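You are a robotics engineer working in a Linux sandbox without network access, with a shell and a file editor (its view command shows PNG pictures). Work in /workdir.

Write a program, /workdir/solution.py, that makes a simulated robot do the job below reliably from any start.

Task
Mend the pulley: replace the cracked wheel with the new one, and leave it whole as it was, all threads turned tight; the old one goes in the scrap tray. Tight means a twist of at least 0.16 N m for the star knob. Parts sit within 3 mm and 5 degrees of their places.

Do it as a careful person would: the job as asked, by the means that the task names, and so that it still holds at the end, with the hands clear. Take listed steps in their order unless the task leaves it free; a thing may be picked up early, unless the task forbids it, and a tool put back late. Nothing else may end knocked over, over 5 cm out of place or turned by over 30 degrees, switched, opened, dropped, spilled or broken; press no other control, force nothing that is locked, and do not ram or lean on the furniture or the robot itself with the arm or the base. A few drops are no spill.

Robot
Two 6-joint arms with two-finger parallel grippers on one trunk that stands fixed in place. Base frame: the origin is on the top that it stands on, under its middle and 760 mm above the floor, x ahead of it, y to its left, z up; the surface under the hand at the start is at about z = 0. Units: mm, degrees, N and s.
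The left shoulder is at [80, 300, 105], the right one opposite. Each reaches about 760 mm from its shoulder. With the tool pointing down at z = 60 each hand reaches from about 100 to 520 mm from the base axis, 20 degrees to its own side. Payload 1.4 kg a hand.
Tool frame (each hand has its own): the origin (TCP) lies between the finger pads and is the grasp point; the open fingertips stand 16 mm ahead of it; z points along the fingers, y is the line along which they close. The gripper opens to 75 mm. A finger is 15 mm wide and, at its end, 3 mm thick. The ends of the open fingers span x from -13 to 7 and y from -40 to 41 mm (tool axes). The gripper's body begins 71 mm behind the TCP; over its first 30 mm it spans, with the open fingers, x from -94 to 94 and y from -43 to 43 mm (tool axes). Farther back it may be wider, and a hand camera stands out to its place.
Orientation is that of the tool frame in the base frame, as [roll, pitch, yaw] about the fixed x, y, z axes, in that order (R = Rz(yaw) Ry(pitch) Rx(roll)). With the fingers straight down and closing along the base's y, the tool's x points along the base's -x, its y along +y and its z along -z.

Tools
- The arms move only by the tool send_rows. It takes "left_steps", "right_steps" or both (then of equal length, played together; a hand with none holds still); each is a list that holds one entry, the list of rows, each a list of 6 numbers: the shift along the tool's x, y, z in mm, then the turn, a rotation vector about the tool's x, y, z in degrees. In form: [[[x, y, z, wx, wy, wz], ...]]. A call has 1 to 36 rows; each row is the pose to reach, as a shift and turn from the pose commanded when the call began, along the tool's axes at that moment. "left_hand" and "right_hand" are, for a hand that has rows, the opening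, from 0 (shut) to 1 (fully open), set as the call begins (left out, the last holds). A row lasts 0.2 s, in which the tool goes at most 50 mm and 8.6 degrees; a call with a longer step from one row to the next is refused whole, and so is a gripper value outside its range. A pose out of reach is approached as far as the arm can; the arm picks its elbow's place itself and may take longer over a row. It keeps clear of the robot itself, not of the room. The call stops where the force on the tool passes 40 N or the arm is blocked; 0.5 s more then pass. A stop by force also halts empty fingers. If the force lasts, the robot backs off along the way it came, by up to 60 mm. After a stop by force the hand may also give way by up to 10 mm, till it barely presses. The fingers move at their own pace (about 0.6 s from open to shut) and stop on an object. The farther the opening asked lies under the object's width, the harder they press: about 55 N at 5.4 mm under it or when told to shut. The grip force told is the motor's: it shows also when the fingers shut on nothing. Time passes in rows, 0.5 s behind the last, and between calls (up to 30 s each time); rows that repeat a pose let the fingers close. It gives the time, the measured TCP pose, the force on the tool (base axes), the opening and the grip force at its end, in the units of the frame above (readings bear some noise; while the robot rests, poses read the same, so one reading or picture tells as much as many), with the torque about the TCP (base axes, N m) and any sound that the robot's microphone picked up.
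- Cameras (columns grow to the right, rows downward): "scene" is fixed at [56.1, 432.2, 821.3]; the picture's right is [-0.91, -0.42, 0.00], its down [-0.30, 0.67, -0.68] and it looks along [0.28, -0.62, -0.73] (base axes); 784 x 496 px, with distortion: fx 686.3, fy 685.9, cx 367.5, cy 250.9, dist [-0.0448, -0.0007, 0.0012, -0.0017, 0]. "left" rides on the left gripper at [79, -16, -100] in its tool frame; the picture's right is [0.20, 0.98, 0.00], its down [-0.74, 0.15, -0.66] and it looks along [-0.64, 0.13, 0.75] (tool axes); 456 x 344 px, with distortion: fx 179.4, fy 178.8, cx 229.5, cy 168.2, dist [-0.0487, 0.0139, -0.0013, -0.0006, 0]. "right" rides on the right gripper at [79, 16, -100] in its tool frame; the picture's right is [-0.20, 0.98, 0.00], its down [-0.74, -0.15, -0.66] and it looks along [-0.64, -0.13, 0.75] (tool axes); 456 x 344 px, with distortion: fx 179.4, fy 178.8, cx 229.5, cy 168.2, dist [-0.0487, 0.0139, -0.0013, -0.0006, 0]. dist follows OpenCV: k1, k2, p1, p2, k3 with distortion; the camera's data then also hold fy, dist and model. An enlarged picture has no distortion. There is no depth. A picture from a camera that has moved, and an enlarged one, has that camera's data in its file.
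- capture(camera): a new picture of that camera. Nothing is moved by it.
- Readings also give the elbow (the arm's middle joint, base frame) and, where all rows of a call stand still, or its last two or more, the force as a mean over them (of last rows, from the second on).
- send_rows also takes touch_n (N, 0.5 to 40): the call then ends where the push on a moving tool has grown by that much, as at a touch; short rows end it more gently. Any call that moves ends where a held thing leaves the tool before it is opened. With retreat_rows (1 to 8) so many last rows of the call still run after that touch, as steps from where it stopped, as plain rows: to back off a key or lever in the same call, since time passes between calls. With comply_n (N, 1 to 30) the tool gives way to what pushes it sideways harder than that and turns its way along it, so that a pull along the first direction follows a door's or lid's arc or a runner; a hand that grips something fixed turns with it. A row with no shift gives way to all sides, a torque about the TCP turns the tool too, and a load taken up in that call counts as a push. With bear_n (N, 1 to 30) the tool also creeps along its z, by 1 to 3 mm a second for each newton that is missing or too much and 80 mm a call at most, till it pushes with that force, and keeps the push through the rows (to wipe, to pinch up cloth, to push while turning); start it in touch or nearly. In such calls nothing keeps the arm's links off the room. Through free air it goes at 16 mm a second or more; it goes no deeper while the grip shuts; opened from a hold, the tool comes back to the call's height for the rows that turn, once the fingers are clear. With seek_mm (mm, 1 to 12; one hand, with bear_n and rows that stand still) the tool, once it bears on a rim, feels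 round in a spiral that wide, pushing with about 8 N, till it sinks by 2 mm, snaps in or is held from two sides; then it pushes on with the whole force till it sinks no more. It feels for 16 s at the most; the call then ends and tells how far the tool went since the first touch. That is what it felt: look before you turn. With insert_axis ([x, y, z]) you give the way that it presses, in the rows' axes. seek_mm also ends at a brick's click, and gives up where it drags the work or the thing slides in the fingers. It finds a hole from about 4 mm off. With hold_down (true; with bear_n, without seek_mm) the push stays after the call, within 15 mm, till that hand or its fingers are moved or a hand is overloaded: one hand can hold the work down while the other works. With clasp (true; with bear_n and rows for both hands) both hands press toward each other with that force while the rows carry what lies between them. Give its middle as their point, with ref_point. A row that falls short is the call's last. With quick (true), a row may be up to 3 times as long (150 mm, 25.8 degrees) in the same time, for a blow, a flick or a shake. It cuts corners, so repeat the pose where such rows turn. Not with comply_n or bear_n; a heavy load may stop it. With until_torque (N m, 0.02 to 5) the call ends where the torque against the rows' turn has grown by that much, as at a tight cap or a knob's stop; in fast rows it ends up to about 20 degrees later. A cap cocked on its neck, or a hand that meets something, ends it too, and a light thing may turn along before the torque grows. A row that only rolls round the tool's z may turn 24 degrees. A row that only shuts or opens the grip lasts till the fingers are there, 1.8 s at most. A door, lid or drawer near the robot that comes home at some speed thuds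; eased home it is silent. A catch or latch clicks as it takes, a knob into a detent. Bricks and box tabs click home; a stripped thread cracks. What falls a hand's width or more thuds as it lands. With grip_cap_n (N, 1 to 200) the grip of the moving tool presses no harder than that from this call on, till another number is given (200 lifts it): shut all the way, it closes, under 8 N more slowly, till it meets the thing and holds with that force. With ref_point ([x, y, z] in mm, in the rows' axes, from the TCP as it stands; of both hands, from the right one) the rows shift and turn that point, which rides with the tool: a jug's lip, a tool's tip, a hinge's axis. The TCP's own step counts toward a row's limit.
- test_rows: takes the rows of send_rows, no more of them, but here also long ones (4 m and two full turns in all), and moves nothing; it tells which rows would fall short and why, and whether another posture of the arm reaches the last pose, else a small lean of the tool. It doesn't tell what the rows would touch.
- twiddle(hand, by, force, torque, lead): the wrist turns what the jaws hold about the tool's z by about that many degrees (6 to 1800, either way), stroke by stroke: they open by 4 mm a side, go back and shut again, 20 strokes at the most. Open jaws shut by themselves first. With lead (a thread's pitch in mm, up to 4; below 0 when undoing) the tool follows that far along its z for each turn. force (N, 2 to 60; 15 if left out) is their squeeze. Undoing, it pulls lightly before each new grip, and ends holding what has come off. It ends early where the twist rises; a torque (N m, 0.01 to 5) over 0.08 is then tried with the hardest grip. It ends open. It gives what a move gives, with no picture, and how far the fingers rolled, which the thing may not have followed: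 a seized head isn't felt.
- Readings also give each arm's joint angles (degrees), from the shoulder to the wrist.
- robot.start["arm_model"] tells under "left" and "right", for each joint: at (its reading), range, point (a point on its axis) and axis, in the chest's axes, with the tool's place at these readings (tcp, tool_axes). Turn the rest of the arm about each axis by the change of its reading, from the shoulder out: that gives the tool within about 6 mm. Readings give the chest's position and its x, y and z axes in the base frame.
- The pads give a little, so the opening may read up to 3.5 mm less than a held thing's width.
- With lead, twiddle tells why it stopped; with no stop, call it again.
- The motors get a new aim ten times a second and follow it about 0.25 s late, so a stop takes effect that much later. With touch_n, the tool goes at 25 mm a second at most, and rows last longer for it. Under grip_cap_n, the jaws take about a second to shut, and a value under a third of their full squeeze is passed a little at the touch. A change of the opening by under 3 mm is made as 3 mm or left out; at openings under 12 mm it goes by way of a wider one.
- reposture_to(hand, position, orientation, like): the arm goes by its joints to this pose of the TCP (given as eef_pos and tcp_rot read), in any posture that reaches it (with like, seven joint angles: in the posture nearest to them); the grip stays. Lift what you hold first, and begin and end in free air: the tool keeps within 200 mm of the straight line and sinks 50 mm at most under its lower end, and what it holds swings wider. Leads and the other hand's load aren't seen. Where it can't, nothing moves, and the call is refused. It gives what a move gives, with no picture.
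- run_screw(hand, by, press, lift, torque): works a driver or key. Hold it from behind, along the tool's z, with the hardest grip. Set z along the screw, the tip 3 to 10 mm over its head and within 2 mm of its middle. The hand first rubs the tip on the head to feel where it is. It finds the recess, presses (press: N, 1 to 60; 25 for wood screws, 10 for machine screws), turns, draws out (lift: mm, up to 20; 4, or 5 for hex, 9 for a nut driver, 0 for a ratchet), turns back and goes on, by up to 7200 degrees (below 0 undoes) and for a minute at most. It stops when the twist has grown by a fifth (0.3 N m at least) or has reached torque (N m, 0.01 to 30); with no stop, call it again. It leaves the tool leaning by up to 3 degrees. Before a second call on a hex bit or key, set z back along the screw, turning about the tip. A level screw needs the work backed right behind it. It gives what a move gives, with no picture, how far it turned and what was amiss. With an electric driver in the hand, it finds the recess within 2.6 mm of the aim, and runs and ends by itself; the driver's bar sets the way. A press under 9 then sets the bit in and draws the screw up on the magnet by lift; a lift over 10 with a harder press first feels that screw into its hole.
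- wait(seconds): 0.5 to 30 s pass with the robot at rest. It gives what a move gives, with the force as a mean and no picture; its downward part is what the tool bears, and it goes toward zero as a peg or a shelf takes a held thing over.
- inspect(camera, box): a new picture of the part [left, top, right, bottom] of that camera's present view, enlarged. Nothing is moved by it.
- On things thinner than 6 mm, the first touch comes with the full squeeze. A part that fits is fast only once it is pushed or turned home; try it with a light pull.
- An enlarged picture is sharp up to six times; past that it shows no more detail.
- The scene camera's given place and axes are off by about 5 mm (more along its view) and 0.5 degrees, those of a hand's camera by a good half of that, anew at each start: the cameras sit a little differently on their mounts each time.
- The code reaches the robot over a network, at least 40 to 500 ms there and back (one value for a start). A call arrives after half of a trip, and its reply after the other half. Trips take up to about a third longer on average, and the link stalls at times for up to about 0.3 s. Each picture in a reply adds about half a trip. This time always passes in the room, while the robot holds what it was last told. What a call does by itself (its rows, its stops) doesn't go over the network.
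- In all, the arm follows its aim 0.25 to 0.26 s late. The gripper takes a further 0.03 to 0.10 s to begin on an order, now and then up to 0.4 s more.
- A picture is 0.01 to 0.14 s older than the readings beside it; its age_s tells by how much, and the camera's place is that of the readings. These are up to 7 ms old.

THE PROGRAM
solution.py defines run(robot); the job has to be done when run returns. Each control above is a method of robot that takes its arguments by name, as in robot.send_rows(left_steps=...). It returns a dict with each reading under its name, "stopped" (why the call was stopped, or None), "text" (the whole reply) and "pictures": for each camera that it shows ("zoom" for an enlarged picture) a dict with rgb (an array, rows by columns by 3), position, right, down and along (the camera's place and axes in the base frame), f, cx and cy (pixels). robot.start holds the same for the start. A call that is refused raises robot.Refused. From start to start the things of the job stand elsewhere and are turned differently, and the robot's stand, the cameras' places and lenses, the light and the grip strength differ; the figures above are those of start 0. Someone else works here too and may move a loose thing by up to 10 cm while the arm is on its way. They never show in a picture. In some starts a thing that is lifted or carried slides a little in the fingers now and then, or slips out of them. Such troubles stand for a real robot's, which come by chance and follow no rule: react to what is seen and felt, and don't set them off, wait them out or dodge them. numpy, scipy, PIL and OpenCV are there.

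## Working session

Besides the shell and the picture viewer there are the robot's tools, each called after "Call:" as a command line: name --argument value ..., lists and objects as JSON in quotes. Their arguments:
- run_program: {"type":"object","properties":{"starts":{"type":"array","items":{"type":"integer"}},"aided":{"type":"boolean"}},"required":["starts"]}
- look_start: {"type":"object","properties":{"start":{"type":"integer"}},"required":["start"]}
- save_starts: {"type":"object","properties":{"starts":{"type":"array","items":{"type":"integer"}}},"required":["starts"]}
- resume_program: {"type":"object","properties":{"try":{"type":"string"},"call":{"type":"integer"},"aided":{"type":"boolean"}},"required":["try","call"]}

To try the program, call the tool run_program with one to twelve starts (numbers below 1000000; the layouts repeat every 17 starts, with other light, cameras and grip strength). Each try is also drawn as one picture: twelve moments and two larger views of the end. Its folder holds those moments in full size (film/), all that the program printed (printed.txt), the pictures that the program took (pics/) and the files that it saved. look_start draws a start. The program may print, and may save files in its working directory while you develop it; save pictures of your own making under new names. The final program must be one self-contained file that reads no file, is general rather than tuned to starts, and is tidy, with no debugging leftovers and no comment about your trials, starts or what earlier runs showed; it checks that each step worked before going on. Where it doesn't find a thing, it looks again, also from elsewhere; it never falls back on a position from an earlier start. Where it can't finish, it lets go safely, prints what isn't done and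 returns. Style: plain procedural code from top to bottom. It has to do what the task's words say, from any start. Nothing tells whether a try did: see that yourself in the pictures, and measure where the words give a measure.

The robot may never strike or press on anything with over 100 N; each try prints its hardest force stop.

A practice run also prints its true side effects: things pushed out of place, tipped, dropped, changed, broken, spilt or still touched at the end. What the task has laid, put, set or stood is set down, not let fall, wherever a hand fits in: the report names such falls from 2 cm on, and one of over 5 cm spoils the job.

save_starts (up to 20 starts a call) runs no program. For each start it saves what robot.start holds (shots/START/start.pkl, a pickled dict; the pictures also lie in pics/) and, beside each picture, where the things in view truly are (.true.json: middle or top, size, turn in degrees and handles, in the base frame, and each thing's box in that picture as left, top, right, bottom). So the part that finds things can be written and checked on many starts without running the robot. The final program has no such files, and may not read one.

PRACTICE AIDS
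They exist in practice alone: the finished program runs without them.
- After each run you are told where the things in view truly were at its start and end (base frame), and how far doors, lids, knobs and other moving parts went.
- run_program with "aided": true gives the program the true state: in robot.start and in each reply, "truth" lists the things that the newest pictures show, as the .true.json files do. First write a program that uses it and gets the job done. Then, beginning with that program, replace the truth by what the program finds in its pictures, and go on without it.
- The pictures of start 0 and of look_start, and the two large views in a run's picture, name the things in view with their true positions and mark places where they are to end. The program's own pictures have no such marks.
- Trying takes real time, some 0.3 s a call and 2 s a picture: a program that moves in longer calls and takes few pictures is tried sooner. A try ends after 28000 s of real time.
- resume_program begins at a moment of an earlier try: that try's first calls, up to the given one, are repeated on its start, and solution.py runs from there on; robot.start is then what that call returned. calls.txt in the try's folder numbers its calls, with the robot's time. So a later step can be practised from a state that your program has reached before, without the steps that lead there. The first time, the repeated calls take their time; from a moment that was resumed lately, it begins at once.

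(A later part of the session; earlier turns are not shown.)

Call:
run_program --starts '[116,119,121,122,125,126,115,123,124]'

```text
start 116: the program ran to its end; ended at 1755 s after 857 calls; force stops 1, the hardest at 48 N; side effects: none; picture: runs/019_start116/film.png
truly, at the start (base frame, mm): pulley block middle [222.0, -13.0, 48.0], turned -95.0 degrees; new wheel middle [365.0, 256.0, 26.0], turned -92.0 degrees; pulley cover middle [202.0, -11.0, 76.0], turned -95.0 degrees; star knob middle [202.0, -11.0, 95.0], turned -95.0 degrees; cracked wheel middle [202.0, -11.0, 38.0], turned -95.0 degrees; scrap tray top [330.0, -243.0, 4.0], turned -109.0 degrees; scrap tray middle [330.0, -243.0, 17.0], turned -109.0 degrees; left pulley parts tray middle [290.0, 259.0, 8.0], turned -92.0 degrees; table box left latch middle [237.0, -377.0, 119.0], turned to 148.0 degrees (shut 0.0, open 150.0); tee shirt middle [436.0, 510.0, 22.0], its own corners (two of the hem, then the upper outer ends) [[691.0, 396.0, 3.0], [690.0, 559.0, 9.0], [346.0, 605.0, 35.0], [335.0, 403.0, 46.0]], the middle of its top edge [215.0, 514.0, 8.0], 34% lying open; table box carry handle middle [487.0, -540.0, 18.0], turned to -0.0 degrees (shut 0.0, open 92.0); box lid middle [500.0, -540.0, 7.0], turned -92.0 degrees; storage box middle [240.0, -550.0, 80.0], turned -89.0 degrees; cable pulley leaflet middle [616.0, -18.0, 133.0], turned -88.0 degrees; shorts middle [439.0, 709.0, 10.0], its own corners (two of the hem, then the upper outer ends) [[177.0, 806.0, 2.0], [227.0, 575.0, 2.0], [692.0, 638.0, 14.0], [637.0, 836.0, 2.0]], the middle of its top edge [672.0, 720.0, 6.0], 49% lying open
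truly, at the end (base frame, mm): pulley block middle [221.0, -13.0, 48.0], turned -95.0 degrees; new wheel middle [202.0, -12.0, 38.0], turned -174.0 degrees; pulley cover middle [202.0, -12.0, 76.0], turned -95.0 degrees; star knob middle [202.0, -11.0, 95.0], turned 171.0 degrees; cracked wheel middle [331.0, -242.0, 26.0], turned -169.0 degrees; scrap tray top [330.0, -243.0, 4.0], turned -109.0 degrees; table box left latch middle [237.0, -377.0, 119.0], turned to 148.0 degrees (shut 0.0, open 150.0); left pulley parts tray middle [289.0, 258.0, 8.0], turned -92.0 degrees; scrap tray middle [330.0, -243.0, 17.0], turned -109.0 degrees; storage box middle [240.0, -550.0, 80.0], turned -89.0 degrees; tee shirt middle [436.0, 510.0, 22.0], its own corners (two of the hem, then the upper outer ends) [[691.0, 396.0, 3.0], [690.0, 559.0, 9.0], [346.0, 605.0, 35.0], [335.0, 403.0, 46.0]], the middle of its top edge [215.0, 514.0, 8.0], 34% lying open; green t-shirt middle [13.0, -530.0, 30.0], its own corners (two of the hem, then the upper outer ends) [[-64.0, -509.0, 2.0], [2.0, -559.0, 5.0], [1.0, -616.0, 1.0], [-42.0, -441.0, 1.0]], the middle of its top edge [112.0, -555.0, 9.0], 18% lying open; table box carry handle middle [487.0, -540.0, 18.0], turned to -0.0 degrees (shut 0.0, open 92.0); box lid middle [500.0, -540.0, 7.0], turned -92.0 degrees; table box right latch middle [243.0, -723.0, 119.0], turned to 148.0 degrees (shut 0.0, open 150.0)
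truly, parts that move: table box left latch turns from 0 (shut) to 150 (open) degrees: 148 at the start, 148 to 148 on the way, 148 at the end; table box carry handle turns from 0 (shut) to 92 (open) degrees: -0 at the start, -0 to -0 on the way, -0 at the end; table box right latch turns from 0 (shut) to 150 (open) degrees: 148 at the start, 148 to 148 on the way, 148 at the end
Trying again: the knob slipped out of the fingers.
Trying again: the knob is not upright yet.
Trying again: the knob is not under the fingers.
Trying again: the knob is not upright yet.
Trying again: the knob is not under the fingers.
Trying again: the cover slipped out of the fingers.
Trying again: the left hand was stopped on its way.
Trying again: the old wheel slipped out of the fingers.
Trying again: the new wheel slipped out of the fingers.
Trying again: the spacer slipped out of the fingers.
Trying again: the cover slipped out of the fingers.
Trying again: the knob slipped out of the fingers.
The pulley is mended.
wall 3796 t 1755.4 calls 857

start 119: the program ran to its end; ended at 1478 s after 780 calls; force stops 0; side effects: none; picture: runs/019_start119/film.png
truly, at the start (base frame, mm): pulley block middle [299.0, -78.0, 48.0], turned -93.0 degrees; new wheel middle [399.0, 146.0, 26.0], turned -100.0 degrees; pulley cover middle [280.0, -77.0, 76.0], turned -93.0 degrees; star knob middle [280.0, -77.0, 95.0], turned -93.0 degrees; cracked wheel middle [280.0, -77.0, 38.0], turned -93.0 degrees; scrap tray top [378.0, -293.0, 4.0], turned -102.0 degrees; scrap tray middle [378.0, -293.0, 17.0], turned -102.0 degrees; tee shirt middle [486.0, 410.0, 22.0], its own corners (two of the hem, then the upper outer ends) [[741.0, 296.0, 3.0], [740.0, 459.0, 9.0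], [396.0, 505.0, 35.0], [385.0, 303.0, 46.0]], the middle of its top edge [265.0, 414.0, 8.0], 34% lying open; left pulley parts tray middle [325.0, 158.0, 8.0], turned -100.0 degrees; table box left latch middle [287.0, -477.0, 119.0], turned to 148.0 degrees (shut 0.0, open 150.0); cable pulley leaflet middle [659.0, -129.0, 133.0], turned -91.0 degrees; shorts middle [489.0, 609.0, 10.0], its own corners (two of the hem, then the upper outer ends) [[227.0, 706.0, 2.0], [277.0, 475.0, 2.0], [742.0, 538.0, 14.0], [687.0, 736.0, 2.0]], the middle of its top edge [722.0, 620.0, 6.0], 49% lying open; storage box middle [290.0, -650.0, 80.0], turned -89.0 degrees; table box carry handle middle [537.0, -640.0, 18.0], turned to -0.0 degrees (shut 0.0, open 92.0); box lid middle [550.0, -640.0, 7.0], turned -92.0 degrees; sports vest middle [470.0, 707.0, 37.0], its own corners (two of the hem, then the upper outer ends) [[264.0, 747.0, 2.0], [693.0, 684.0, 9.0], [563.0, 715.0, 41.0], [338.0, 748.0, 40.0]], the middle of its top edge [446.0, 721.0, 72.0], 30% lying open
truly, at the end (base frame, mm): pulley block middle [298.0, -78.0, 48.0], turned -92.0 degrees; new wheel middle [278.0, -76.0, 38.0], turned -132.0 degrees; pulley cover middle [279.0, -76.0, 76.0], turned -93.0 degrees; star knob middle [279.0, -77.0, 95.0], turned 110.0 degrees; cracked wheel middle [379.0, -294.0, 26.0], turned -136.0 degrees; scrap tray top [378.0, -293.0, 4.0], turned -102.0 degrees; table box left latch middle [287.0, -477.0, 119.0], turned to 148.0 degrees (shut 0.0, open 150.0); scrap tray middle [378.0, -293.0, 17.0], turned -102.0 degrees; left pulley parts tray middle [318.0, 160.0, 8.0], turned -99.0 degrees; tee shirt middle [486.0, 410.0, 22.0], its own corners (two of the hem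, then the upper outer ends) [[741.0, 296.0, 3.0], [740.0, 459.0, 9.0], [396.0, 505.0, 35.0], [385.0, 303.0, 46.0]], the middle of its top edge [265.0, 414.0, 8.0], 34% lying open; storage box middle [290.0, -650.0, 80.0], turned -89.0 degrees; shorts middle [489.0, 609.0, 10.0], its own corners (two of the hem, then the upper outer ends) [[227.0, 706.0, 2.0], [277.0, 475.0, 2.0], [742.0, 538.0, 14.0], [687.0, 736.0, 2.0]], the middle of its top edge [722.0, 620.0, 6.0], 49% lying open; cable pulley leaflet middle [659.0, -129.0, 133.0], turned -91.0 degrees; green t-shirt middle [63.0, -630.0, 30.0], its own corners (two of the hem, then the upper outer ends) [[-14.0, -609.0, 2.0], [52.0, -659.0, 5.0], [51.0, -716.0, 1.0], [8.0, -541.0, 1.0]], the middle of its top edge [162.0, -655.0, 9.0], 18% lying open
truly, parts that move: table box left latch turns from 0 (shut) to 150 (open) degrees: 148 at the start, 148 to 148 on the way, 148 at the end; table box carry handle turns from 0 (shut) to 92 (open) degrees: -0 at the start, -0 to -0 on the way, -0 at the end
Trying again: the knob slipped out of the fingers.
Trying again: the spacer slipped out of the fingers.
Trying again: the new wheel slipped out of the fingers.
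Trying again: the knob slipped out of the fingers.
Trying again: the knob is not upright yet.
Trying again: the knob is not upright yet.
The pulley is mended.
wall 3480 t 1478.0 calls 780

start 121: the program ran to its end; ended at 2050 s after 888 calls; force stops 0; side effects: none; picture: runs/019_start121/film.png
truly, at the start (base frame, mm): pulley block middle [326.0, 4.0, 48.0], turned -110.0 degrees; new wheel middle [365.0, 229.0, 26.0], turned -88.0 degrees; pulley cover middle [308.0, 11.0, 76.0], turned -110.0 degrees; star knob middle [308.0, 11.0, 95.0], turned -110.0 degrees; cracked wheel middle [308.0, 11.0, 38.0], turned -110.0 degrees; scrap tray top [336.0, -211.0, 4.0], turned -76.0 degrees; scrap tray middle [336.0, -211.0, 17.0], turned -76.0 degrees; table box left latch middle [237.0, -377.0, 119.0], turned to 148.0 degrees (shut 0.0, open 150.0); left pulley parts tray middle [290.0, 225.0, 8.0], turned -88.0 degrees; tee shirt middle [436.0, 510.0, 22.0], its own corners (two of the hem, then the upper outer ends) [[691.0, 396.0, 3.0], [690.0, 559.0, 9.0], [346.0, 605.0, 35.0], [335.0, 403.0, 46.0]], the middle of its top edge [215.0, 514.0, 8.0], 34% lying open; table box carry handle middle [487.0, -540.0, 18.0], turned to -0.0 degrees (shut 0.0, open 92.0); box lid middle [500.0, -540.0, 7.0], turned -92.0 degrees; storage box middle [240.0, -550.0, 80.0], turned -89.0 degrees; cable pulley leaflet middle [588.0, -15.0, 133.0], turned -82.0 degrees; shorts middle [439.0, 709.0, 10.0], its own corners (two of the hem, then the upper outer ends) [[177.0, 806.0, 2.0], [227.0, 575.0, 2.0], [692.0, 638.0, 14.0], [637.0, 836.0, 2.0]], the middle of its top edge [672.0, 720.0, 6.0], 49% lying open
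truly, at the end (base frame, mm): pulley block middle [326.0, 4.0, 48.0], turned -110.0 degrees; new wheel middle [307.0, 11.0, 38.0], turned -128.0 degrees; pulley cover middle [307.0, 11.0, 76.0], turned 70.0 degrees; star knob middle [307.0, 11.0, 95.0], turned -15.0 degrees; cracked wheel middle [338.0, -216.0, 26.0], turned -113.0 degrees; scrap tray top [336.0, -211.0, 4.0], turned -76.0 degrees; table box left latch middle [237.0, -377.0, 119.0], turned to 148.0 degrees (shut 0.0, open 150.0); left pulley parts tray middle [290.0, 226.0, 8.0], turned -88.0 degrees; scrap tray middle [336.0, -211.0, 17.0], turned -76.0 degrees; storage box middle [240.0, -550.0, 80.0], turned -89.0 degrees; tee shirt middle [436.0, 510.0, 22.0], its own corners (two of the hem, then the upper outer ends) [[691.0, 396.0, 3.0], [690.0, 559.0, 9.0], [346.0, 605.0, 35.0], [335.0, 403.0, 46.0]], the middle of its top edge [215.0, 514.0, 8.0], 34% lying open; table box carry handle middle [487.0, -540.0, 18.0], turned to -0.0 degrees (shut 0.0, open 92.0); box lid middle [500.0, -540.0, 7.0], turned -92.0 degrees; cable pulley leaflet middle [588.0, -15.0, 133.0], turned -82.0 degrees
truly, parts that move: table box left latch turns from 0 (shut) to 150 (open) degrees: 148 at the start, 148 to 148 on the way, 148 at the end; table box carry handle turns from 0 (shut) to 92 (open) degrees: -0 at the start, -0 to -0 on the way, -0 at the end; table box right latch turns from 0 (shut) to 150 (open) degrees: 148 at the start, 148 to 148 on the way, 148 at the end
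Trying again: the knob slipped out of the fingers.
Trying again: the knob is not under the fingers.
Trying again: the knob is not under the fingers.
Trying again: the knob is not under the fingers.
Trying again: the knob is not where it was.
Trying again: the knob is not under the fingers.
Trying again: the knob is not under the fingers.
Trying again: the knob is not under the fingers.
Trying again: the knob is not under the fingers.
Trying again: the cover slipped out of the fingers.
Trying again: the spacer slipped out of the fingers.
Trying again: the old wheel slipped out of the fingers.
Trying again: the new wheel slipped out of the fingers.
Trying again: the spacer slipped out of the fingers.
Trying again: the cover slipped out of the fingers.
Trying again: the cover is not under the fingers.
Trying again: the knob slipped out of the fingers.
The pulley is mended.
wall 4294 t 2049.9 calls 888

start 122: the program ran to its end; ended at 475 s after 200 calls; force stops 0; side effects: none; picture: runs/019_start122/film.png
truly, at the start (base frame, mm): pulley block middle [306.0, 21.0, 48.0], turned -76.0 degrees; new wheel middle [353.0, 231.0, 26.0], turned -91.0 degrees; pulley cover middle [287.0, 16.0, 76.0], turned -76.0 degrees; star knob middle [287.0, 16.0, 95.0], turned -76.0 degrees; cracked wheel middle [287.0, 16.0, 38.0], turned -76.0 degrees; scrap tray top [272.0, -201.0, 4.0], turned -87.0 degrees; table box left latch middle [237.0, -377.0, 119.0], turned to 148.0 degrees (shut 0.0, open 150.0); left pulley parts tray middle [278.0, 232.0, 8.0], turned -91.0 degrees; scrap tray middle [272.0, -201.0, 17.0], turned -87.0 degrees; tee shirt middle [436.0, 510.0, 22.0], its own corners (two of the hem, then the upper outer ends) [[691.0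, 396.0, 3.0], [690.0, 559.0, 9.0], [346.0, 605.0, 35.0], [335.0, 403.0, 46.0]], the middle of its top edge [215.0, 514.0, 8.0], 34% lying open; table box carry handle middle [487.0, -540.0, 18.0], turned to -0.0 degrees (shut 0.0, open 92.0); box lid middle [500.0, -540.0, 7.0], turned -92.0 degrees; storage box middle [240.0, -550.0, 80.0], turned -89.0 degrees; cable pulley leaflet middle [583.0, 41.0, 133.0], turned -80.0 degrees; shorts middle [439.0, 709.0, 10.0], its own corners (two of the hem, then the upper outer ends) [[177.0, 806.0, 2.0], [227.0, 575.0, 2.0], [692.0, 638.0, 14.0], [637.0, 836.0, 2.0]], the middle of its top edge [672.0, 720.0, 6.0], 49% lying open
truly, at the end (base frame, mm): pulley block middle [305.0, 21.0, 48.0], turned -76.0 degrees; new wheel middle [353.0, 231.0, 26.0], turned -91.0 degrees; brass spacer middle [287.0, 16.0, 66.0], turned -74.0 degrees; pulley cover middle [287.0, 16.0, 76.0], turned -76.0 degrees; star knob middle [304.0, 303.0, 21.0], turned -112.0 degrees; cracked wheel middle [287.0, 16.0, 38.0], turned -74.0 degrees; scrap tray top [272.0, -201.0, 4.0], turned -87.0 degrees; table box left latch middle [237.0, -377.0, 119.0], turned to 148.0 degrees (shut 0.0, open 150.0); left pulley parts tray middle [278.0, 232.0, 8.0], turned -91.0 degrees; scrap tray middle [272.0, -201.0, 17.0], turned -87.0 degrees; storage box middle [240.0, -550.0, 80.0], turned -89.0 degrees; tee shirt middle [436.0, 510.0, 22.0], its own corners (two of the hem, then the upper outer ends) [[691.0, 396.0, 3.0], [690.0, 559.0, 9.0], [346.0, 605.0, 35.0], [335.0, 403.0, 46.0]], the middle of its top edge [215.0, 514.0, 8.0], 34% lying open; green t-shirt middle [13.0, -530.0, 30.0], its own corners (two of the hem, then the upper outer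 ends) [[-64.0, -509.0, 2.0], [2.0, -559.0, 5.0], [1.0, -616.0, 1.0], [-42.0, -441.0, 1.0]], the middle of its top edge [112.0, -555.0, 9.0], 18% lying open; table box carry handle middle [487.0, -540.0, 18.0], turned to -0.0 degrees (shut 0.0, open 92.0); box lid middle [500.0, -540.0, 7.0], turned -92.0 degrees; cable pulley leaflet middle [583.0, 41.0, 133.0], turned -80.0 degrees
truly, parts that move: table box left latch turns from 0 (shut) to 150 (open) degrees: 148 at the start, 148 to 148 on the way, 148 at the end; table box carry handle turns from 0 (shut) to 92 (open) degrees: -0 at the start, -0 to -0 on the way, -0 at the end; table box right latch turns from 0 (shut) to 150 (open) degrees: 148 at the start, 148 to 148 on the way, 148 at the end
Trying again: the knob slipped out of the fingers.
Trying again: the knob is not upright yet.
Stopped: row 1 steps farther than a row can; nothing moved. Not done: take the knob off; take the cover off; take the spacer off; put the old wheel in the scrap tray; fit the new wheel; fit the spacer; fit the cover; set the knob on; turn the knob tight; check the scrap tray.
wall 1294 t 475.4 calls 199

start 125: the program ran to its end; ended at 717 s after 262 calls; force stops 0; side effects: none; picture: runs/019_start125/film.png
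truly, at the start (base frame, mm): pulley block middle [247.0, -2.0, 48.0], turned -118.0 degrees; new wheel middle [396.0, 235.0, 26.0], turned -84.0 degrees; pulley cover middle [230.0, 7.0, 76.0], turned -118.0 degrees; star knob middle [230.0, 7.0, 95.0], turned -118.0 degrees; cracked wheel middle [230.0, 7.0, 38.0], turned -118.0 degrees; scrap tray top [319.0, -229.0, 4.0], turned -98.0 degrees; table box left latch middle [287.0, -377.0, 119.0], turned to 148.0 degrees (shut 0.0, open 150.0); left pulley parts tray middle [321.0, 227.0, 8.0], turned -84.0 degrees; scrap tray middle [319.0, -229.0, 17.0], turned -98.0 degrees; tee shirt middle [486.0, 510.0, 22.0], its own corners (two of the hem, then the upper outer ends) [[741.0, 396.0, 3.0], [740.0, 559.0, 9.0], [396.0, 605.0, 35.0], [385.0, 403.0, 46.0]], the middle of its top edge [265.0, 514.0, 8.0], 34% lying open; storage box middle [290.0, -550.0, 80.0], turned -89.0 degrees; table box carry handle middle [537.0, -540.0, 18.0], turned to -0.0 degrees (shut 0.0, open 92.0); box lid middle [550.0, -540.0, 7.0], turned -92.0 degrees; cable pulley leaflet middle [665.0, -14.0, 133.0], turned -85.0 degrees; green t-shirt middle [63.0, -530.0, 30.0], its own corners (two of the hem, then the upper outer ends) [[-14.0, -509.0, 2.0], [52.0, -559.0, 5.0], [51.0, -616.0, 1.0], [8.0, -441.0, 1.0]], the middle of its top edge [162.0, -555.0, 9.0], 18% lying open; shorts middle [489.0, 709.0, 10.0], its own corners (two of the hem, then the upper outer ends) [[227.0, 806.0, 2.0], [277.0, 575.0, 2.0], [742.0, 638.0, 14.0], [687.0, 836.0, 2.0]], the middle of its top edge [722.0, 720.0, 6.0], 49% lying open
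truly, at the end (base frame, mm): pulley block middle [247.0, -2.0, 48.0], turned -118.0 degrees; new wheel middle [396.0, 235.0, 26.0], turned -84.0 degrees; pulley cover middle [230.0, 7.0, 76.0], turned -118.0 degrees; star knob middle [136.0, 92.0, 17.0], turned 7.0 degrees; cracked wheel middle [230.0, 7.0, 38.0], turned -118.0 degrees; scrap tray top [319.0, -229.0, 4.0], turned -98.0 degrees; left pulley parts tray middle [321.0, 227.0, 8.0], turned -84.0 degrees; scrap tray middle [319.0, -229.0, 17.0], turned -98.0 degrees; tee shirt middle [486.0, 510.0, 22.0], its own corners (two of the hem, then the upper outer ends) [[741.0, 396.0, 3.0], [740.0, 559.0, 9.0], [396.0, 605.0, 35.0], [385.0, 403.0, 46.0]], the middle of its top edge [265.0, 514.0, 8.0], 34% lying open; cable pulley leaflet middle [665.0, -14.0, 133.0], turned -85.0 degrees
truly, parts that move: table box left latch turns from 0 (shut) to 150 (open) degrees: 148 at the start, 148 to 148 on the way, 148 at the end; table box carry handle turns from 0 (shut) to 92 (open) degrees: -0 at the start, -0 to -0 on the way, -0 at the end; table box right latch turns from 0 (shut) to 150 (open) degrees: 148 at the start, 148 to 148 on the way, 148 at the end
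Trying again: the knob slipped out of the fingers.
Trying again: the knob slipped out of the fingers.
Trying again: the knob is not under the fingers.
Trying again: the knob is not where it was.
Trying again: the knob is not under the fingers.
Trying again: the knob is not where it was.
Trying again: the knob is not under the fingers.
Stopped: row 1 steps farther than a row can; nothing moved. Not done: take the knob off; take the cover off; take the spacer off; put the old wheel in the scrap tray; fit the new wheel; fit the spacer; fit the cover; set the knob on; turn the knob tight; check the scrap tray.
wall 1660 t 716.7 calls 261

start 126: the program did not end by itself; ended at 12244 s after 8311 calls; force stops 0; side effects: pulley cover is still touched; picture: runs/019_start126/film.png
truly, at the start (base frame, mm): pulley block middle [176.0, 0.0, 48.0], turned -88.0 degrees; new wheel middle [369.0, 202.0, 26.0], turned -89.0 degrees; pulley cover middle [157.0, -1.0, 76.0], turned -88.0 degrees; star knob middle [157.0, -1.0, 95.0], turned -88.0 degrees; cracked wheel middle [157.0, -1.0, 38.0], turned -88.0 degrees; scrap tray top [273.0, -182.0, 4.0], turned -93.0 degrees; table box left latch middle [237.0, -377.0, 119.0], turned to 148.0 degrees (shut 0.0, open 150.0); left pulley parts tray middle [294.0, 201.0, 8.0], turned -89.0 degrees; scrap tray middle [273.0, -182.0, 17.0], turned -93.0 degrees; tee shirt middle [436.0, 510.0, 22.0], its own corners (two of the hem, then the upper outer ends) [[691.0, 396.0, 3.0], [690.0, 559.0, 9.0], [346.0, 605.0, 35.0], [335.0, 403.0, 46.0]], the middle of its top edge [215.0, 514.0, 8.0], 34% lying open; table box carry handle middle [487.0, -540.0, 18.0], turned to -0.0 degrees (shut 0.0,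 open 92.0); box lid middle [500.0, -540.0, 7.0], turned -92.0 degrees; storage box middle [240.0, -550.0, 80.0], turned -89.0 degrees; cable pulley leaflet middle [606.0, 9.0, 133.0], turned -98.0 degrees; shorts middle [439.0, 709.0, 10.0], its own corners (two of the hem, then the upper outer ends) [[177.0, 806.0, 2.0], [227.0, 575.0, 2.0], [692.0, 638.0, 14.0], [637.0, 836.0, 2.0]], the middle of its top edge [672.0, 720.0, 6.0], 49% lying open
truly, at the end (base frame, mm): pulley block middle [174.0, 3.0, 48.0], turned -84.0 degrees; new wheel middle [155.0, 1.0, 38.0], turned -144.0 degrees; brass spacer middle [155.0, 1.0, 66.0], turned -110.0 degrees; pulley cover middle [157.0, 207.0, 28.0], turned 138.0 degrees; star knob middle [282.0, 213.0, 21.0], turned -17.0 degrees; cracked wheel middle [272.0, -182.0, 26.0], turned -152.0 degrees; scrap tray top [273.0, -182.0, 4.0], turned -93.0 degrees; table box left latch middle [237.0, -377.0, 119.0], turned to 148.0 degrees (shut 0.0, open 150.0); left pulley parts tray middle [300.0, 201.0, 8.0], turned -89.0 degrees; scrap tray middle [273.0, -182.0, 17.0], turned -93.0 degrees; storage box middle [240.0, -550.0, 80.0], turned -89.0 degrees; table box carry handle middle [487.0, -540.0, 18.0], turned to -0.0 degrees (shut 0.0, open 92.0); box lid middle [500.0, -540.0, 7.0], turned -92.0 degrees; tee shirt middle [436.0, 510.0, 22.0], its own corners (two of the hem, then the upper outer ends) [[691.0, 396.0, 3.0], [690.0, 559.0, 9.0], [346.0, 605.0, 35.0], [335.0, 403.0, 46.0]], the middle of its top edge [215.0, 514.0, 8.0], 34% lying open
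truly, parts that move: table box left latch turns from 0 (shut) to 150 (open) degrees: 148 at the start, 148 to 148 on the way, 148 at the end; table box carry handle turns from 0 (shut) to 92 (open) degrees: -0 at the start, -0 to -0 on the way, -0 at the end; table box right latch turns from 0 (shut) to 150 (open) degrees: 148 at the start, 148 to 148 on the way, 148 at the end
Trying again: the cover slipped out of the fingers.
Trying again: the cover is not upright yet.
Trying again: the spacer slipped out of the fingers.
Trying again: the spacer is not under the fingers.
Trying again: the spacer is not upright yet.
Trying again: the old wheel slipped out of the fingers.
Trying again: the new wheel slipped out of the fingers.
Trying again: the spacer slipped out of the fingers.
Trying again: the cover slipped out of the fingers.
Trying again: the cover is not under the fingers.
Trying again: the cover is not under the fingers.
Stopped: row 1 steps farther than a row can; nothing moved. Not done: fit the cover; set the knob on; turn the knob tight; check the scrap tray.

start 115: the program ran to its end; ended at 1965 s after 924 calls; force stops 0; side effects: none; picture: runs/019_start115/film.png
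truly, at the start (base frame, mm): pulley block middle [291.0, 1.0, 48.0], turned -71.0 degrees; new wheel middle [442.0, 255.0, 26.0], turned -89.0 degrees; pulley cover middle [272.0, -5.0, 76.0], turned -71.0 degrees; star knob middle [272.0, -5.0, 95.0], turned -71.0 degrees; cracked wheel middle [272.0, -5.0, 38.0], turned -71.0 degrees; scrap tray top [434.0, -212.0, 4.0], turned -83.0 degrees; table box left latch middle [337.0, -377.0, 119.0], turned to 148.0 degrees (shut 0.0, open 150.0); left pulley parts tray middle [367.0, 253.0, 8.0], turned -89.0 degrees; scrap tray middle [434.0, -212.0, 17.0], turned -83.0 degrees; storage box middle [340.0, -550.0, 80.0], turned -89.0 degrees; tee shirt middle [536.0, 510.0, 22.0], its own corners (two of the hem, then the upper outer ends) [[791.0, 396.0, 3.0], [790.0, 559.0, 9.0], [446.0, 605.0, 35.0], [435.0, 403.0, 46.0]], the middle of its top edge [315.0, 514.0, 8.0], 34% lying open; table box carry handle middle [587.0, -540.0, 18.0], turned to -0.0 degrees (shut 0.0, open 92.0); box lid middle [600.0, -540.0, 7.0], turned -92.0 degrees; green t-shirt middle [113.0, -530.0, 30.0], its own corners (two of the hem, then the upper outer ends) [[36.0, -509.0, 2.0], [102.0, -559.0, 5.0], [101.0, -616.0, 1.0], [58.0, -441.0, 1.0]], the middle of its top edge [212.0, -555.0, 9.0], 18% lying open; cable pulley leaflet middle [665.0, 5.0, 133.0], turned -96.0 degrees; shorts middle [539.0, 709.0, 10.0], its own corners (two of the hem, then the upper outer ends) [[277.0, 806.0, 2.0], [327.0, 575.0, 2.0], [792.0, 638.0, 14.0], [737.0, 836.0, 2.0]], the middle of its top edge [772.0, 720.0, 6.0], 49% lying open
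truly, at the end (base frame, mm): pulley block middle [291.0, 1.0, 48.0], turned -71.0 degrees; new wheel middle [273.0, -5.0, 38.0], turned -131.0 degrees; pulley cover middle [273.0, -4.0, 76.0], turned -72.0 degrees; star knob middle [273.0, -5.0, 95.0], turned -54.0 degrees; cracked wheel middle [432.0, -212.0, 26.0], turned -135.0 degrees; scrap tray top [434.0, -212.0, 4.0], turned -83.0 degrees; table box left latch middle [337.0, -377.0, 119.0], turned to 148.0 degrees (shut 0.0, open 150.0); left pulley parts tray middle [368.0, 254.0, 8.0], turned -89.0 degrees; scrap tray middle [434.0, -212.0, 17.0], turned -83.0 degrees; storage box middle [340.0, -550.0, 80.0], turned -89.0 degrees; green t-shirt middle [113.0, -530.0, 30.0], its own corners (two of the hem, then the upper outer ends) [[36.0, -509.0, 2.0], [102.0, -559.0, 5.0], [101.0, -616.0, 1.0], [58.0, -441.0, 1.0]], the middle of its top edge [212.0, -555.0, 9.0], 18% lying open; tee shirt middle [536.0, 510.0, 22.0], its own corners (two of the hem, then the upper outer ends) [[791.0, 396.0, 3.0], [790.0, 559.0, 9.0], [446.0, 605.0, 35.0], [435.0, 403.0, 46.0]], the middle of its top edge [315.0, 514.0, 8.0], 34% lying open; table box carry handle middle [587.0, -540.0, 18.0], turned to -0.0 degrees (shut 0.0, open 92.0); table box right latch middle [343.0, -723.0, 119.0], turned to 148.0 degrees (shut 0.0, open 150.0); box lid middle [600.0, -540.0, 7.0], turned -92.0 degrees
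truly, parts that move: table box left latch turns from 0 (shut) to 150 (open) degrees: 148 at the start, 148 to 148 on the way, 148 at the end; table box carry handle turns from 0 (shut) to 92 (open) degrees: -0 at the start, -0 to -0 on the way, -0 at the end; table box right latch turns from 0 (shut) to 150 (open) degrees: 148 at the start, 148 to 148 on the way, 148 at the end
Trying again: the cover slipped out of the fingers.
Trying again: the spacer slipped out of the fingers.
Trying again: the old wheel slipped out of the fingers.
Trying again: the new wheel slipped out of the fingers.
Trying again: the new wheel slipped out of the fingers.
Trying again: the spacer is not where it was.
Trying again: the spacer slipped out of the fingers.
Trying again: the spacer is not under the fingers.
Trying again: the spacer is not where it was.
Trying again: the spacer is not upright yet.
Trying again: the cover slipped out of the fingers.
Trying again: the cover does not go on the axle.
Trying again: the knob slipped out of the fingers.
Trying again: the block is not under the fingers.
Trying again: the block is not under the fingers.
The pulley is mended.
wall 4177 t 1965.3 calls 924

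start 123: the program ran to its end; ended at 1746 s after 803 calls; force stops 0; side effects: none; picture: runs/019_start123/film.png
truly, at the start (base frame, mm): pulley block middle [389.0, -43.0, 48.0], turned -104.0 degrees; new wheel middle [396.0, 225.0, 26.0], turned -81.0 degrees; pulley cover middle [370.0, -38.0, 76.0], turned -104.0 degrees; star knob middle [370.0, -38.0, 95.0], turned -104.0 degrees; cracked wheel middle [370.0, -38.0, 38.0], turned -104.0 degrees; scrap tray top [374.0, -246.0, 4.0], turned -87.0 degrees; scrap tray middle [374.0, -246.0, 17.0], turned -87.0 degrees; left pulley parts tray middle [322.0, 214.0, 8.0], turned -81.0 degrees; table box left latch middle [287.0, -427.0, 119.0], turned to 148.0 degrees (shut 0.0, open 150.0); tee shirt middle [486.0, 460.0, 22.0], its own corners (two of the hem, then the upper outer ends) [[741.0, 346.0, 3.0], [740.0, 509.0, 9.0], [396.0, 555.0, 35.0], [385.0, 353.0, 46.0]], the middle of its top edge [265.0, 464.0, 8.0], 34% lying open; storage box middle [290.0, -600.0, 80.0], turned -89.0 degrees; table box carry handle middle [537.0, -590.0, 18.0], turned to -0.0 degrees (shut 0.0, open 92.0); box lid middle [550.0, -590.0, 7.0], turned -92.0 degrees; cable pulley leaflet middle [630.0, -18.0, 133.0], turned -99.0 degrees; shorts middle [489.0, 659.0, 10.0], its own corners (two of the hem, then the upper outer ends) [[227.0, 756.0, 2.0], [277.0, 525.0, 2.0], [742.0, 588.0, 14.0], [687.0, 786.0, 2.0]], the middle of its top edge [722.0, 670.0, 6.0], 49% lying open
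truly, at the end (base frame, mm): pulley block middle [384.0, -42.0, 48.0], turned -102.0 degrees; new wheel middle [364.0, -38.0, 38.0], turned -119.0 degrees; brass spacer middle [364.0, -38.0, 66.0], turned 99.0 degrees; pulley cover middle [365.0, -38.0, 76.0], turned -103.0 degrees; star knob middle [365.0, -38.0, 95.0], turned 31.0 degrees; cracked wheel middle [374.0, -246.0, 26.0], turned -109.0 degrees; scrap tray top [374.0, -246.0, 4.0], turned -87.0 degrees; table box left latch middle [287.0, -427.0, 119.0], turned to 148.0 degrees (shut 0.0, open 150.0); left pulley parts tray middle [322.0, 214.0, 8.0], turned -81.0 degrees; scrap tray middle [374.0, -246.0, 17.0], turned -87.0 degrees; storage box middle [290.0, -600.0, 80.0], turned -89.0 degrees; tee shirt middle [486.0, 460.0, 22.0], its own corners (two of the hem, then the upper outer ends) [[741.0, 346.0, 3.0], [740.0, 509.0, 9.0], [396.0, 555.0, 35.0], [385.0, 353.0, 46.0]], the middle of its top edge [265.0, 464.0, 8.0], 34% lying open; green t-shirt middle [63.0, -580.0, 30.0], its own corners (two of the hem, then the upper outer ends) [[-14.0, -559.0, 2.0], [52.0, -609.0, 5.0], [51.0, -666.0, 1.0], [8.0, -491.0, 1.0]], the middle of its top edge [162.0, -605.0, 9.0], 18% lying open; table box carry handle middle [537.0, -590.0, 18.0], turned to -0.0 degrees (shut 0.0, open 92.0); box lid middle [550.0, -590.0, 7.0], turned -92.0 degrees
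truly, parts that move: table box left latch turns from 0 (shut) to 150 (open) degrees: 148 at the start, 148 to 148 on the way, 148 at the end; table box carry handle turns from 0 (shut) to 92 (open) degrees: -0 at the start, -0 to -0 on the way, -0 at the end
Trying again: the spacer slipped out of the fingers.
Trying again: the old wheel slipped out of the fingers.
Trying again: the new wheel slipped out of the fingers.
Trying again: the cover slipped out of the fingers.
Trying again: the knob slipped out of the fingers.
Trying again: the knob is not upright yet.
Trying again: the knob is not upright yet.
The pulley is mended.
wall 3832 t 1746.0 calls 803

start 124: the program ran to its end; ended at 1868 s after 785 calls; force stops 0; side effects: none; picture: runs/019_start124/film.png
truly, at the start (base frame, mm): pulley block middle [275.0, 15.0, 48.0], turned -123.0 degrees; new wheel middle [445.0, 265.0, 26.0], turned -84.0 degrees; pulley cover middle [258.0, 25.0, 76.0], turned -123.0 degrees; star knob middle [258.0, 25.0, 95.0], turned -123.0 degrees; cracked wheel middle [258.0, 25.0, 38.0], turned -123.0 degrees; scrap tray top [404.0, -215.0, 4.0], turned -96.0 degrees; table box left latch middle [337.0, -377.0, 119.0], turned to 148.0 degrees (shut 0.0, open 150.0); left pulley parts tray middle [370.0, 258.0, 8.0], turned -84.0 degrees; scrap tray middle [404.0, -215.0, 17.0], turned -96.0 degrees; storage box middle [340.0, -550.0, 80.0], turned -89.0 degrees; tee shirt middle [536.0, 510.0, 22.0], its own corners (two of the hem, then the upper outer ends) [[791.0, 396.0, 3.0], [790.0, 559.0, 9.0], [446.0, 605.0, 35.0], [435.0, 403.0, 46.0]], the middle of its top edge [315.0, 514.0, 8.0], 34% lying open; table box carry handle middle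 [587.0, -540.0, 18.0], turned to -0.0 degrees (shut 0.0, open 92.0); box lid middle [600.0, -540.0, 7.0], turned -92.0 degrees; cable pulley leaflet middle [688.0, 9.0, 133.0], turned -104.0 degrees
truly, at the end (base frame, mm): pulley block middle [274.0, 15.0, 48.0], turned -122.0 degrees; new wheel middle [258.0, 26.0, 38.0], turned -131.0 degrees; pulley cover middle [257.0, 25.0, 76.0], turned -122.0 degrees; star knob middle [257.0, 26.0, 95.0], turned -35.0 degrees; cracked wheel middle [405.0, -215.0, 26.0], turned -139.0 degrees; scrap tray top [404.0, -215.0, 4.0], turned -96.0 degrees; table box left latch middle [337.0, -377.0, 119.0], turned to 148.0 degrees (shut 0.0, open 150.0); left pulley parts tray middle [370.0, 258.0, 8.0], turned -84.0 degrees; scrap tray middle [404.0, -215.0, 17.0], turned -96.0 degrees; storage box middle [340.0, -550.0, 80.0], turned -89.0 degrees; green t-shirt middle [113.0, -530.0, 30.0], its own corners (two of the hem, then the upper outer ends) [[36.0, -509.0, 2.0], [102.0, -559.0, 5.0], [101.0, -616.0, 1.0], [58.0, -441.0, 1.0]], the middle of its top edge [212.0, -555.0, 9.0], 18% lying open; tee shirt middle [536.0, 510.0, 22.0], its own corners (two of the hem, then the upper outer ends) [[791.0, 396.0, 3.0], [790.0, 559.0, 9.0], [446.0, 605.0, 35.0], [435.0, 403.0, 46.0]], the middle of its top edge [315.0, 514.0, 8.0], 34% lying open; table box right latch middle [343.0, -723.0, 119.0], turned to 148.0 degrees (shut 0.0, open 150.0); table box carry handle middle [587.0, -540.0, 18.0], turned to -0.0 degrees (shut 0.0, open 92.0); box lid middle [600.0, -540.0, 7.0], turned -92.0 degrees
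truly, parts that move: table box left latch turns from 0 (shut) to 150 (open) degrees: 148 at the start, 148 to 148 on the way, 148 at the end; table box carry handle turns from 0 (shut) to 92 (open) degrees: -0 at the start, -0 to -0 on the way, -0 at the end; table box right latch turns from 0 (shut) to 150 (open) degrees: 148 at the start, 148 to 148 on the way, 148 at the end
Trying again: the knob slipped out of the fingers.
Trying again: the knob is not under the fingers.
Trying again: the knob is not under the fingers.
Trying again: the knob is not upright yet.
Trying again: the cover slipped out of the fingers.
Trying again: the old wheel slipped out of the fingers.
Trying again: the new wheel slipped out of the fingers.
Trying again: the spacer slipped out of the fingers.
Trying again: the cover slipped out of the fingers.
The pulley is mended.
wall 3913 t 1867.6 calls 785
```

```bash
cd /workdir; for s in 122 125; do echo == $s; grep -n "row 1\|!!" runs/019_start$s/trace.txt | cut -c1-200 | tail -4; tail -12 runs/019_start$s/trace.txt | cut -c1-200; done; echo == 126; n=$(grep -n "MISHAP" runs/019_start126/trace.txt | tail -1 | cut -d: -f1); sed -n "$n,$((n+48))p" runs/019_start126/trace.txt | cut -c1-200
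```

```text
== 122
272: 154  383.4    !! ['heard: thud']
334: 194  463.2    !! ['left hand out of reach, approached as far as the arm can: row 3 (row 3: joint 4 at its end (1 is at the shoulder); short by 8.0 mm and 0.0 degrees)']
337: 196  464.6    !! ['left hand out of reach, approached as far as the arm can: row 1 (row 1: joint 4 at its end (1 is at the shoulder); short by 5.0 mm and 0.0 degrees)']
341: 198  465.8     !! ['left hand out of reach, approached as far as the arm can: row 1 (row 1: joint 4 at its end (1 is at the shoulder); short by 5.0 mm and 0.0 degrees)']
 193  463.2   travel left [207.7 297.4 170. -1. 20. 0. ] 75
 194  463.2    !! ['left hand out of reach, approached as far as the arm can: row 3 (row 3: joint 4 at its end (1 is at the shoulder); short by 8.0 mm and 0.0 degrees)']
 194  464.6    . l [301.2 296.5 126.4 -87.3 42.8 0. ] e [0. 0. 0. 0. 0. 0.] F -0.7 0.6 -1.1 Tz 0.0 g 75.0
 195  464.6   travel left [207.7 297.4 170. -1. 20. 0. ] 75
 196  464.6    !! ['left hand out of reach, approached as far as the arm can: row 1 (row 1: joint 4 at its end (1 is at the shoulder); short by 5.0 mm and 0.0 degrees)']
 196  465.8    . l [299.8 295.5 127.9 -87.2 42.9 -0.4] e [0. 0. 0. 0. 0. 0.] F -0.2 1.8 -1.5 Tz 0.0 g 75.0
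 197  465.8    best_of knob [42] 0.52 [300.4 315.2 34.6] t47 0.51 [300.3 315.4 34.7] t47
 197  465.8    travel left [259.2 268.4 170. 48.6 20. -0. ] 75
 198  465.8     !! ['left hand out of reach, approached as far as the arm can: row 1 (row 1: joint 4 at its end (1 is at the shoulder); short by 5.0 mm and 0.0 degrees)']
 198  471.1     . l [299.6 295.1 129.8 -87.3 42.6 -0.1] e [0. 0. 0. 0. 0. 0.] F -0.2 0.2 -1.0 Tz 0.0 g 75.0
 198  471.1     travel left [259.9 299.9 170. 0. 20. 0. ] 75
 199  475.4      . l [260.1 299.6 170.8 -0.3 20.4 -0. ] e [ 0.2 -0.3 0.8 0. -0.4 -0.3] F -0.3 0.4 -1.3 Tz -0.02 g 75.0
== 125
367: 204  554.6     !! ['left hand out of reach, approached as far as the arm can: row 2 (row 2: the arm would meet the other arm; short by 16.0 mm and 1.0 degrees)']
463: 251  694.7    !! ['right hand out of reach, approached as far as the arm can: row 11 (row 11: joint 4 at its end (1 is at the shoulder); short by 4.0 mm and 3.0 degrees)']
477: 260  713.6      !! ['right hand out of reach, approached as far as the arm can: row 2 (row 2: joint 4 at its end (1 is at the shoulder); short by 12.0 mm and 0.0 degrees)']
480: 261  715.0     !! ['right hand out of reach, approached as far as the arm can: row 1 (row 1: joint 4 at its end (1 is at the shoulder); short by 17.0 mm and 0.0 degrees)']
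 256  708.2     . r [206.4 13.4 115.8 107.1 3.2 9.7] e [-1.4 -2.2 -0.8 -0.6 0.6 -0.4] F 1.6 3.2 0.1 Tz 0.01 g 41.0
 257  710.1     . r [206. 13.7 111.7 107.1 3.5 9.4] e [-1.8 -2. 2.1 -0.3 0.4 -0.5] F 1.0 3.5 7.0 Tz 0.06 g 41.0
 258  712.0     . r [205.9 14.3 110. 107.1 4. 8.8] e [-2. -1.3 7.4 0.4 0.1 -0.5] F -0.6 4.1 15.7 Tz 0.08 g 41.0
 258  712.0    => lower 123.87
 258  712.0    release right knob {} [206.8 21.1 123.9 -54.1 13.4 -12.5]
 259  713.6     . r [205.9 13.3 105.3 107.1 3.5 9.4] e [-2.1 -2.2 2.7 -0.3 0.4 -0.5] F -0.9 0.0 3.0 Tz -0.01 g 65.0
 259  713.6     travel right [208. 15.6 102.6 107.6 3.6 8.9]
 260  713.6      !! ['right hand out of reach, approached as far as the arm can: row 2 (row 2: joint 4 at its end (1 is at the shoulder); short by 12.0 mm and 0.0 degrees)']
 260  715.0      . r [207.7 15.6 133.5 107.1 4.2 8.7] e [0. 0. 0. 0. 0. 0.] F -1.0 -2.1 -1.0 Tz 0.01 g 65.0
 260  715.0    travel right [ 259.8 -300. 170. 0. 20. 0. ] 75
 261  715.0     !! ['right hand out of reach, approached as far as the arm can: row 1 (row 1: joint 4 at its end (1 is at the shoulder); short by 17.0 mm and 0.0 degrees)']
 261  716.7     . r [206.9 14.3 134.5 107. 4.1 9. ] e [0. 0. 0. 0. 0. 0.] F -0.9 0.3 0.5 Tz -0.01 g 75.0
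== 126
 575 1257.4   MISHAP the cover is not under the fingers
 575 1257.4  find cover
 575 1257.4   travel left [153.4 216.8 170. -41.7 20. -0. ] 75
 576 1260.3    . l [154.5 211.8 169.4 -42.6 21.2 -0.6] e [ 1.3 -4.9 -0.6 -1.2 -0.6 -1.1] F -0.3 -0.7 -0.2 Tz -0.01 g 75.1
 577 1260.3   best_of cover [111] 0.87 [197.7 182.1 12. ] t1 0.87 [197.7 182.1 12.1] t1
 578 1260.3    best_of cover [112] 0.98 [197.3 182.4 12.9] t0 0.98 [197.3 182.4 12.9] t0
 578 1260.3    travel left [136.1 160.6 170. 4.4 20. 0. ] 75
 579 1269.2     . l [134.8 162.7 170. 3.2 20. -0.8] e [-1.3 2. 0. -0.7 -0.1 -1.4] F 0.7 0.8 -1.9 Tz -0.04 g 75.1
 580 1269.2    best_of cover [113] 0.99 [196.4 180.6 15.6] t0 0.99 [196.4 180.6 15.6] t0
 580 1269.2   => examine left cover [197.8 182.1 8. 90.6 1.2] [196.4 180.7 11.6 90.5 0.2]
 580 1269.2  take left cover
 580 1269.2   => grasp left cover (12.42, [196.1 206.6 24.7 90.5 0.2 0. ])
 580 1269.2   reach_for left cover [196.1 206.6 24.7 90.5 0.2 0. ]
 580 1269.2    travel left [196.1 206.6 24.7 90.5 0.2 0. ] 58
 581 1277.9     . l [197.4 206.8 62.9 89.3 0. -0.1] e [ 1.3 0.3 0.4 -0.2 -0.1 -1.3] F 0.1 0.1 0.8 Tz 0.0 g 57.1
 582 1277.9    fit #114 left cover 0.99 [190.1 183.5 8.9 90.5 0.9] d [-6.2 2.9 -2.7 0.5 0.6 -0. ]
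 582 1277.9    close_in left [189.9 209.4 22.1 90.5 0.2 0. ]
 583 1280.8     . l [191.6 208.2 43. 90.2 0. -0. ] e [-0.4 -0.4 0.5 -0.2 -0. -1.3] F 1.0 0.7 0.5 Tz 0.0 g 57.1
 584 1282.8     . l [190.5 209. 32.1 90.4 0.1 0.1] e [-0.4 -0.5 0.1 -0.1 0. -1.1] F 0.8 0.1 1.2 Tz -0.01 g 57.1
 585 1284.5     . l [190.4 209.8 27. 90.6 0.1 -0. ] e [-0. -0.1 0. -0.1 -0.1 -0.9] F 0.1 0.2 1.4 Tz 0.0 g 57.1
 586 1285.9     . l [189.3 209.4 25.4 90.4 0.1 0.1] e [-0.8 -0.3 0.9 -0.1 0. -1.1] F 1.1 -0.3 0.7 Tz -0.01 g 57.1
 587 1287.4     . l [190.6 209.4 22.6 90.5 0. -0. ] e [ 0.1 -0.3 0.6 -0.2 -0.1 -1. ] F 0.2 -0.3 0.9 Tz 0.03 g 57.1
 588 1288.8     . l [189.6 209.1 21.9 90.3 0. -0. ] e [-0.4 -0.6 0.4 -0.2 -0.1 -1.2] F 0.5 0.3 1.0 Tz -0.04 g 57.1
 588 1288.8    => close_in -0.18
 589 1291.2   . l [189. 208.9 21.5 90.5 0. 0.1] e [-0.6 -0.2 -0.4 -0.2 0. -1. ] F 1.0 -0.1 0.3 Tz -0.01 g 35.5
 589 1291.2   draw_up left 12
 590 1292.7    . l [190.3 209.8 22.6 90.8 0. -0.2] e [ 0.8 0.8 -1.3 -0.2 -0.3 -0.7] F 0.4 -0.9 -2.4 Tz 0.04 g 35.5
 591 1294.0    . l [190.6 209.4 25. 90.8 -0.1 -0.3] e [ 1.1 0.4 -0.8 -0.3 -0.4 -0.7] F 0.6 -0.2 -2.4 Tz -0.01 g 35.5
 592 1295.6    . l [189.9 209.4 26.5 90.7 -0.1 -0.2] e [ 0.4 0.3 -1.4 -0.3 -0.3 -0.8] F -0.1 0.3 -2.5 Tz 0.02 g 35.5
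 593 1297.1    . l [190.7 209.3 28.2 90.7 -0.1 -0.3] e [ 1.2 0.2 -1.7 -0.3 -0.4 -0.8] F -0.4 0.4 -2.0 Tz -0.03 g 35.5
 594 1298.6    . l [190.3 209.3 31.9 90.7 -0.1 -0.3] e [ 0.8 0.3 -2. -0.3 -0.4 -0.8] F -0.2 -0.1 -3.6 Tz -0.01 g 35.5
 594 1298.6   => draw_up True
 594 1298.6  => can_mount left cover False
 594 1298.6  set_down left cover parts tray
 594 1298.6   travel left [190.4 177. 39.6 -88.7 -0.7 -0.5]
 595 1298.6    !! ["left hand out of reach, approached as far as the arm can: row 30 (row 30: the arm would meet the robot's body; short by 3.0 mm and 6.0 degrees)"]
 595 1308.9    . l [157.8 157.5 46.2 -29. 2.1 -9.6] e [0. 0. 0. 0. 0. 0.] F -6.8 -12.8 -0.4 Tz 1.42 g 38.0
 595 1308.9    lower left 33.09
 596 1310.8     . l [157.8 157.6 46.4 -29.1 2.2 -9.7] e [-0. 0.1 2.2 -0.1 -0. -0.1] F -5.0 -13.8 0.8 Tz 1.39 g 38.0
 597 1312.2     . l [157.8 157.6 46.4 -29.1 2.2 -9.7] e [-0.1 0.1 4.2 -0.1 -0. -0.1] F -5.1 -13.1 0.9 Tz 1.42 g 38.0
 598 1313.5     . l [157.8 157.6 46.4 -29.1 2.2 -9.7] e [-0.2 0.2 6.3 -0.1 -0. -0.1] F -4.6 -13.0 0.6 Tz 1.42 g 38.0
 599 1315.0     . l [157.8 157.6 46.4 -29.1 2.2 -9.7] e [-0.3 0.2 8.4 -0.1 -0. -0.1] F -4.5 -12.4 0.9 Tz 1.38 g 38.0
 600 1316.4     . l [157.9 157.6 46.4 -29.1 2.2 -9.7] e [-0.4 0.3 10.5 -0.1 -0. -0.1] F -4.3 -13.1 1.0 Tz 1.38 g 38.0
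 601 1317.9     . l [157.9 157.6 46.4 -29.1 2.2 -9.7] e [-0.6 0.3 12.6 -0.1 -0. -0.1] F -5.2 -12.7 0.7 Tz 1.37 g 38.0
 602 1319.3     . l [157.9 157.6 46.4 -29.2 2.2 -9.7] e [-0.9 0.4 14.7 -0.1 -0.1 -0.2] F -5.5 -12.7 0.6 Tz 1.36 g 38.2
 603 1320.7     . l [157.9 157.6 46.5 -29.2 2.2 -9.7] e [-1.2 0.5 17. -0.1 -0.1 -0.2] F -4.4 -12.2 1.0 Tz 1.41 g 38.2
 604 1322.1     . l [157.9 157.6 46.5 -29.2 2.2 -9.7] e [-1.5 0.6 19.2 -0.1 -0.1 -0.2] F -4.5 -12.4 0.5 Tz 1.4 g 38.2
 605 1323.6     . l [157.9 157.6 46.5 -29.2 2.3 -9.7] e [-1.9 0.7 21.4 -0.2 -0.1 -0.2] F -5.1 -12.8 1.1 Tz 1.35 g 38.2
 606 1325.0     . l [158. 157.6 46.5 -29.2 2.3 -9.7] e [-2.2 0.8 23.6 -0.2 -0.2 -0.2] F -4.6 -12.6 1.1 Tz 1.38 g 38.2
```

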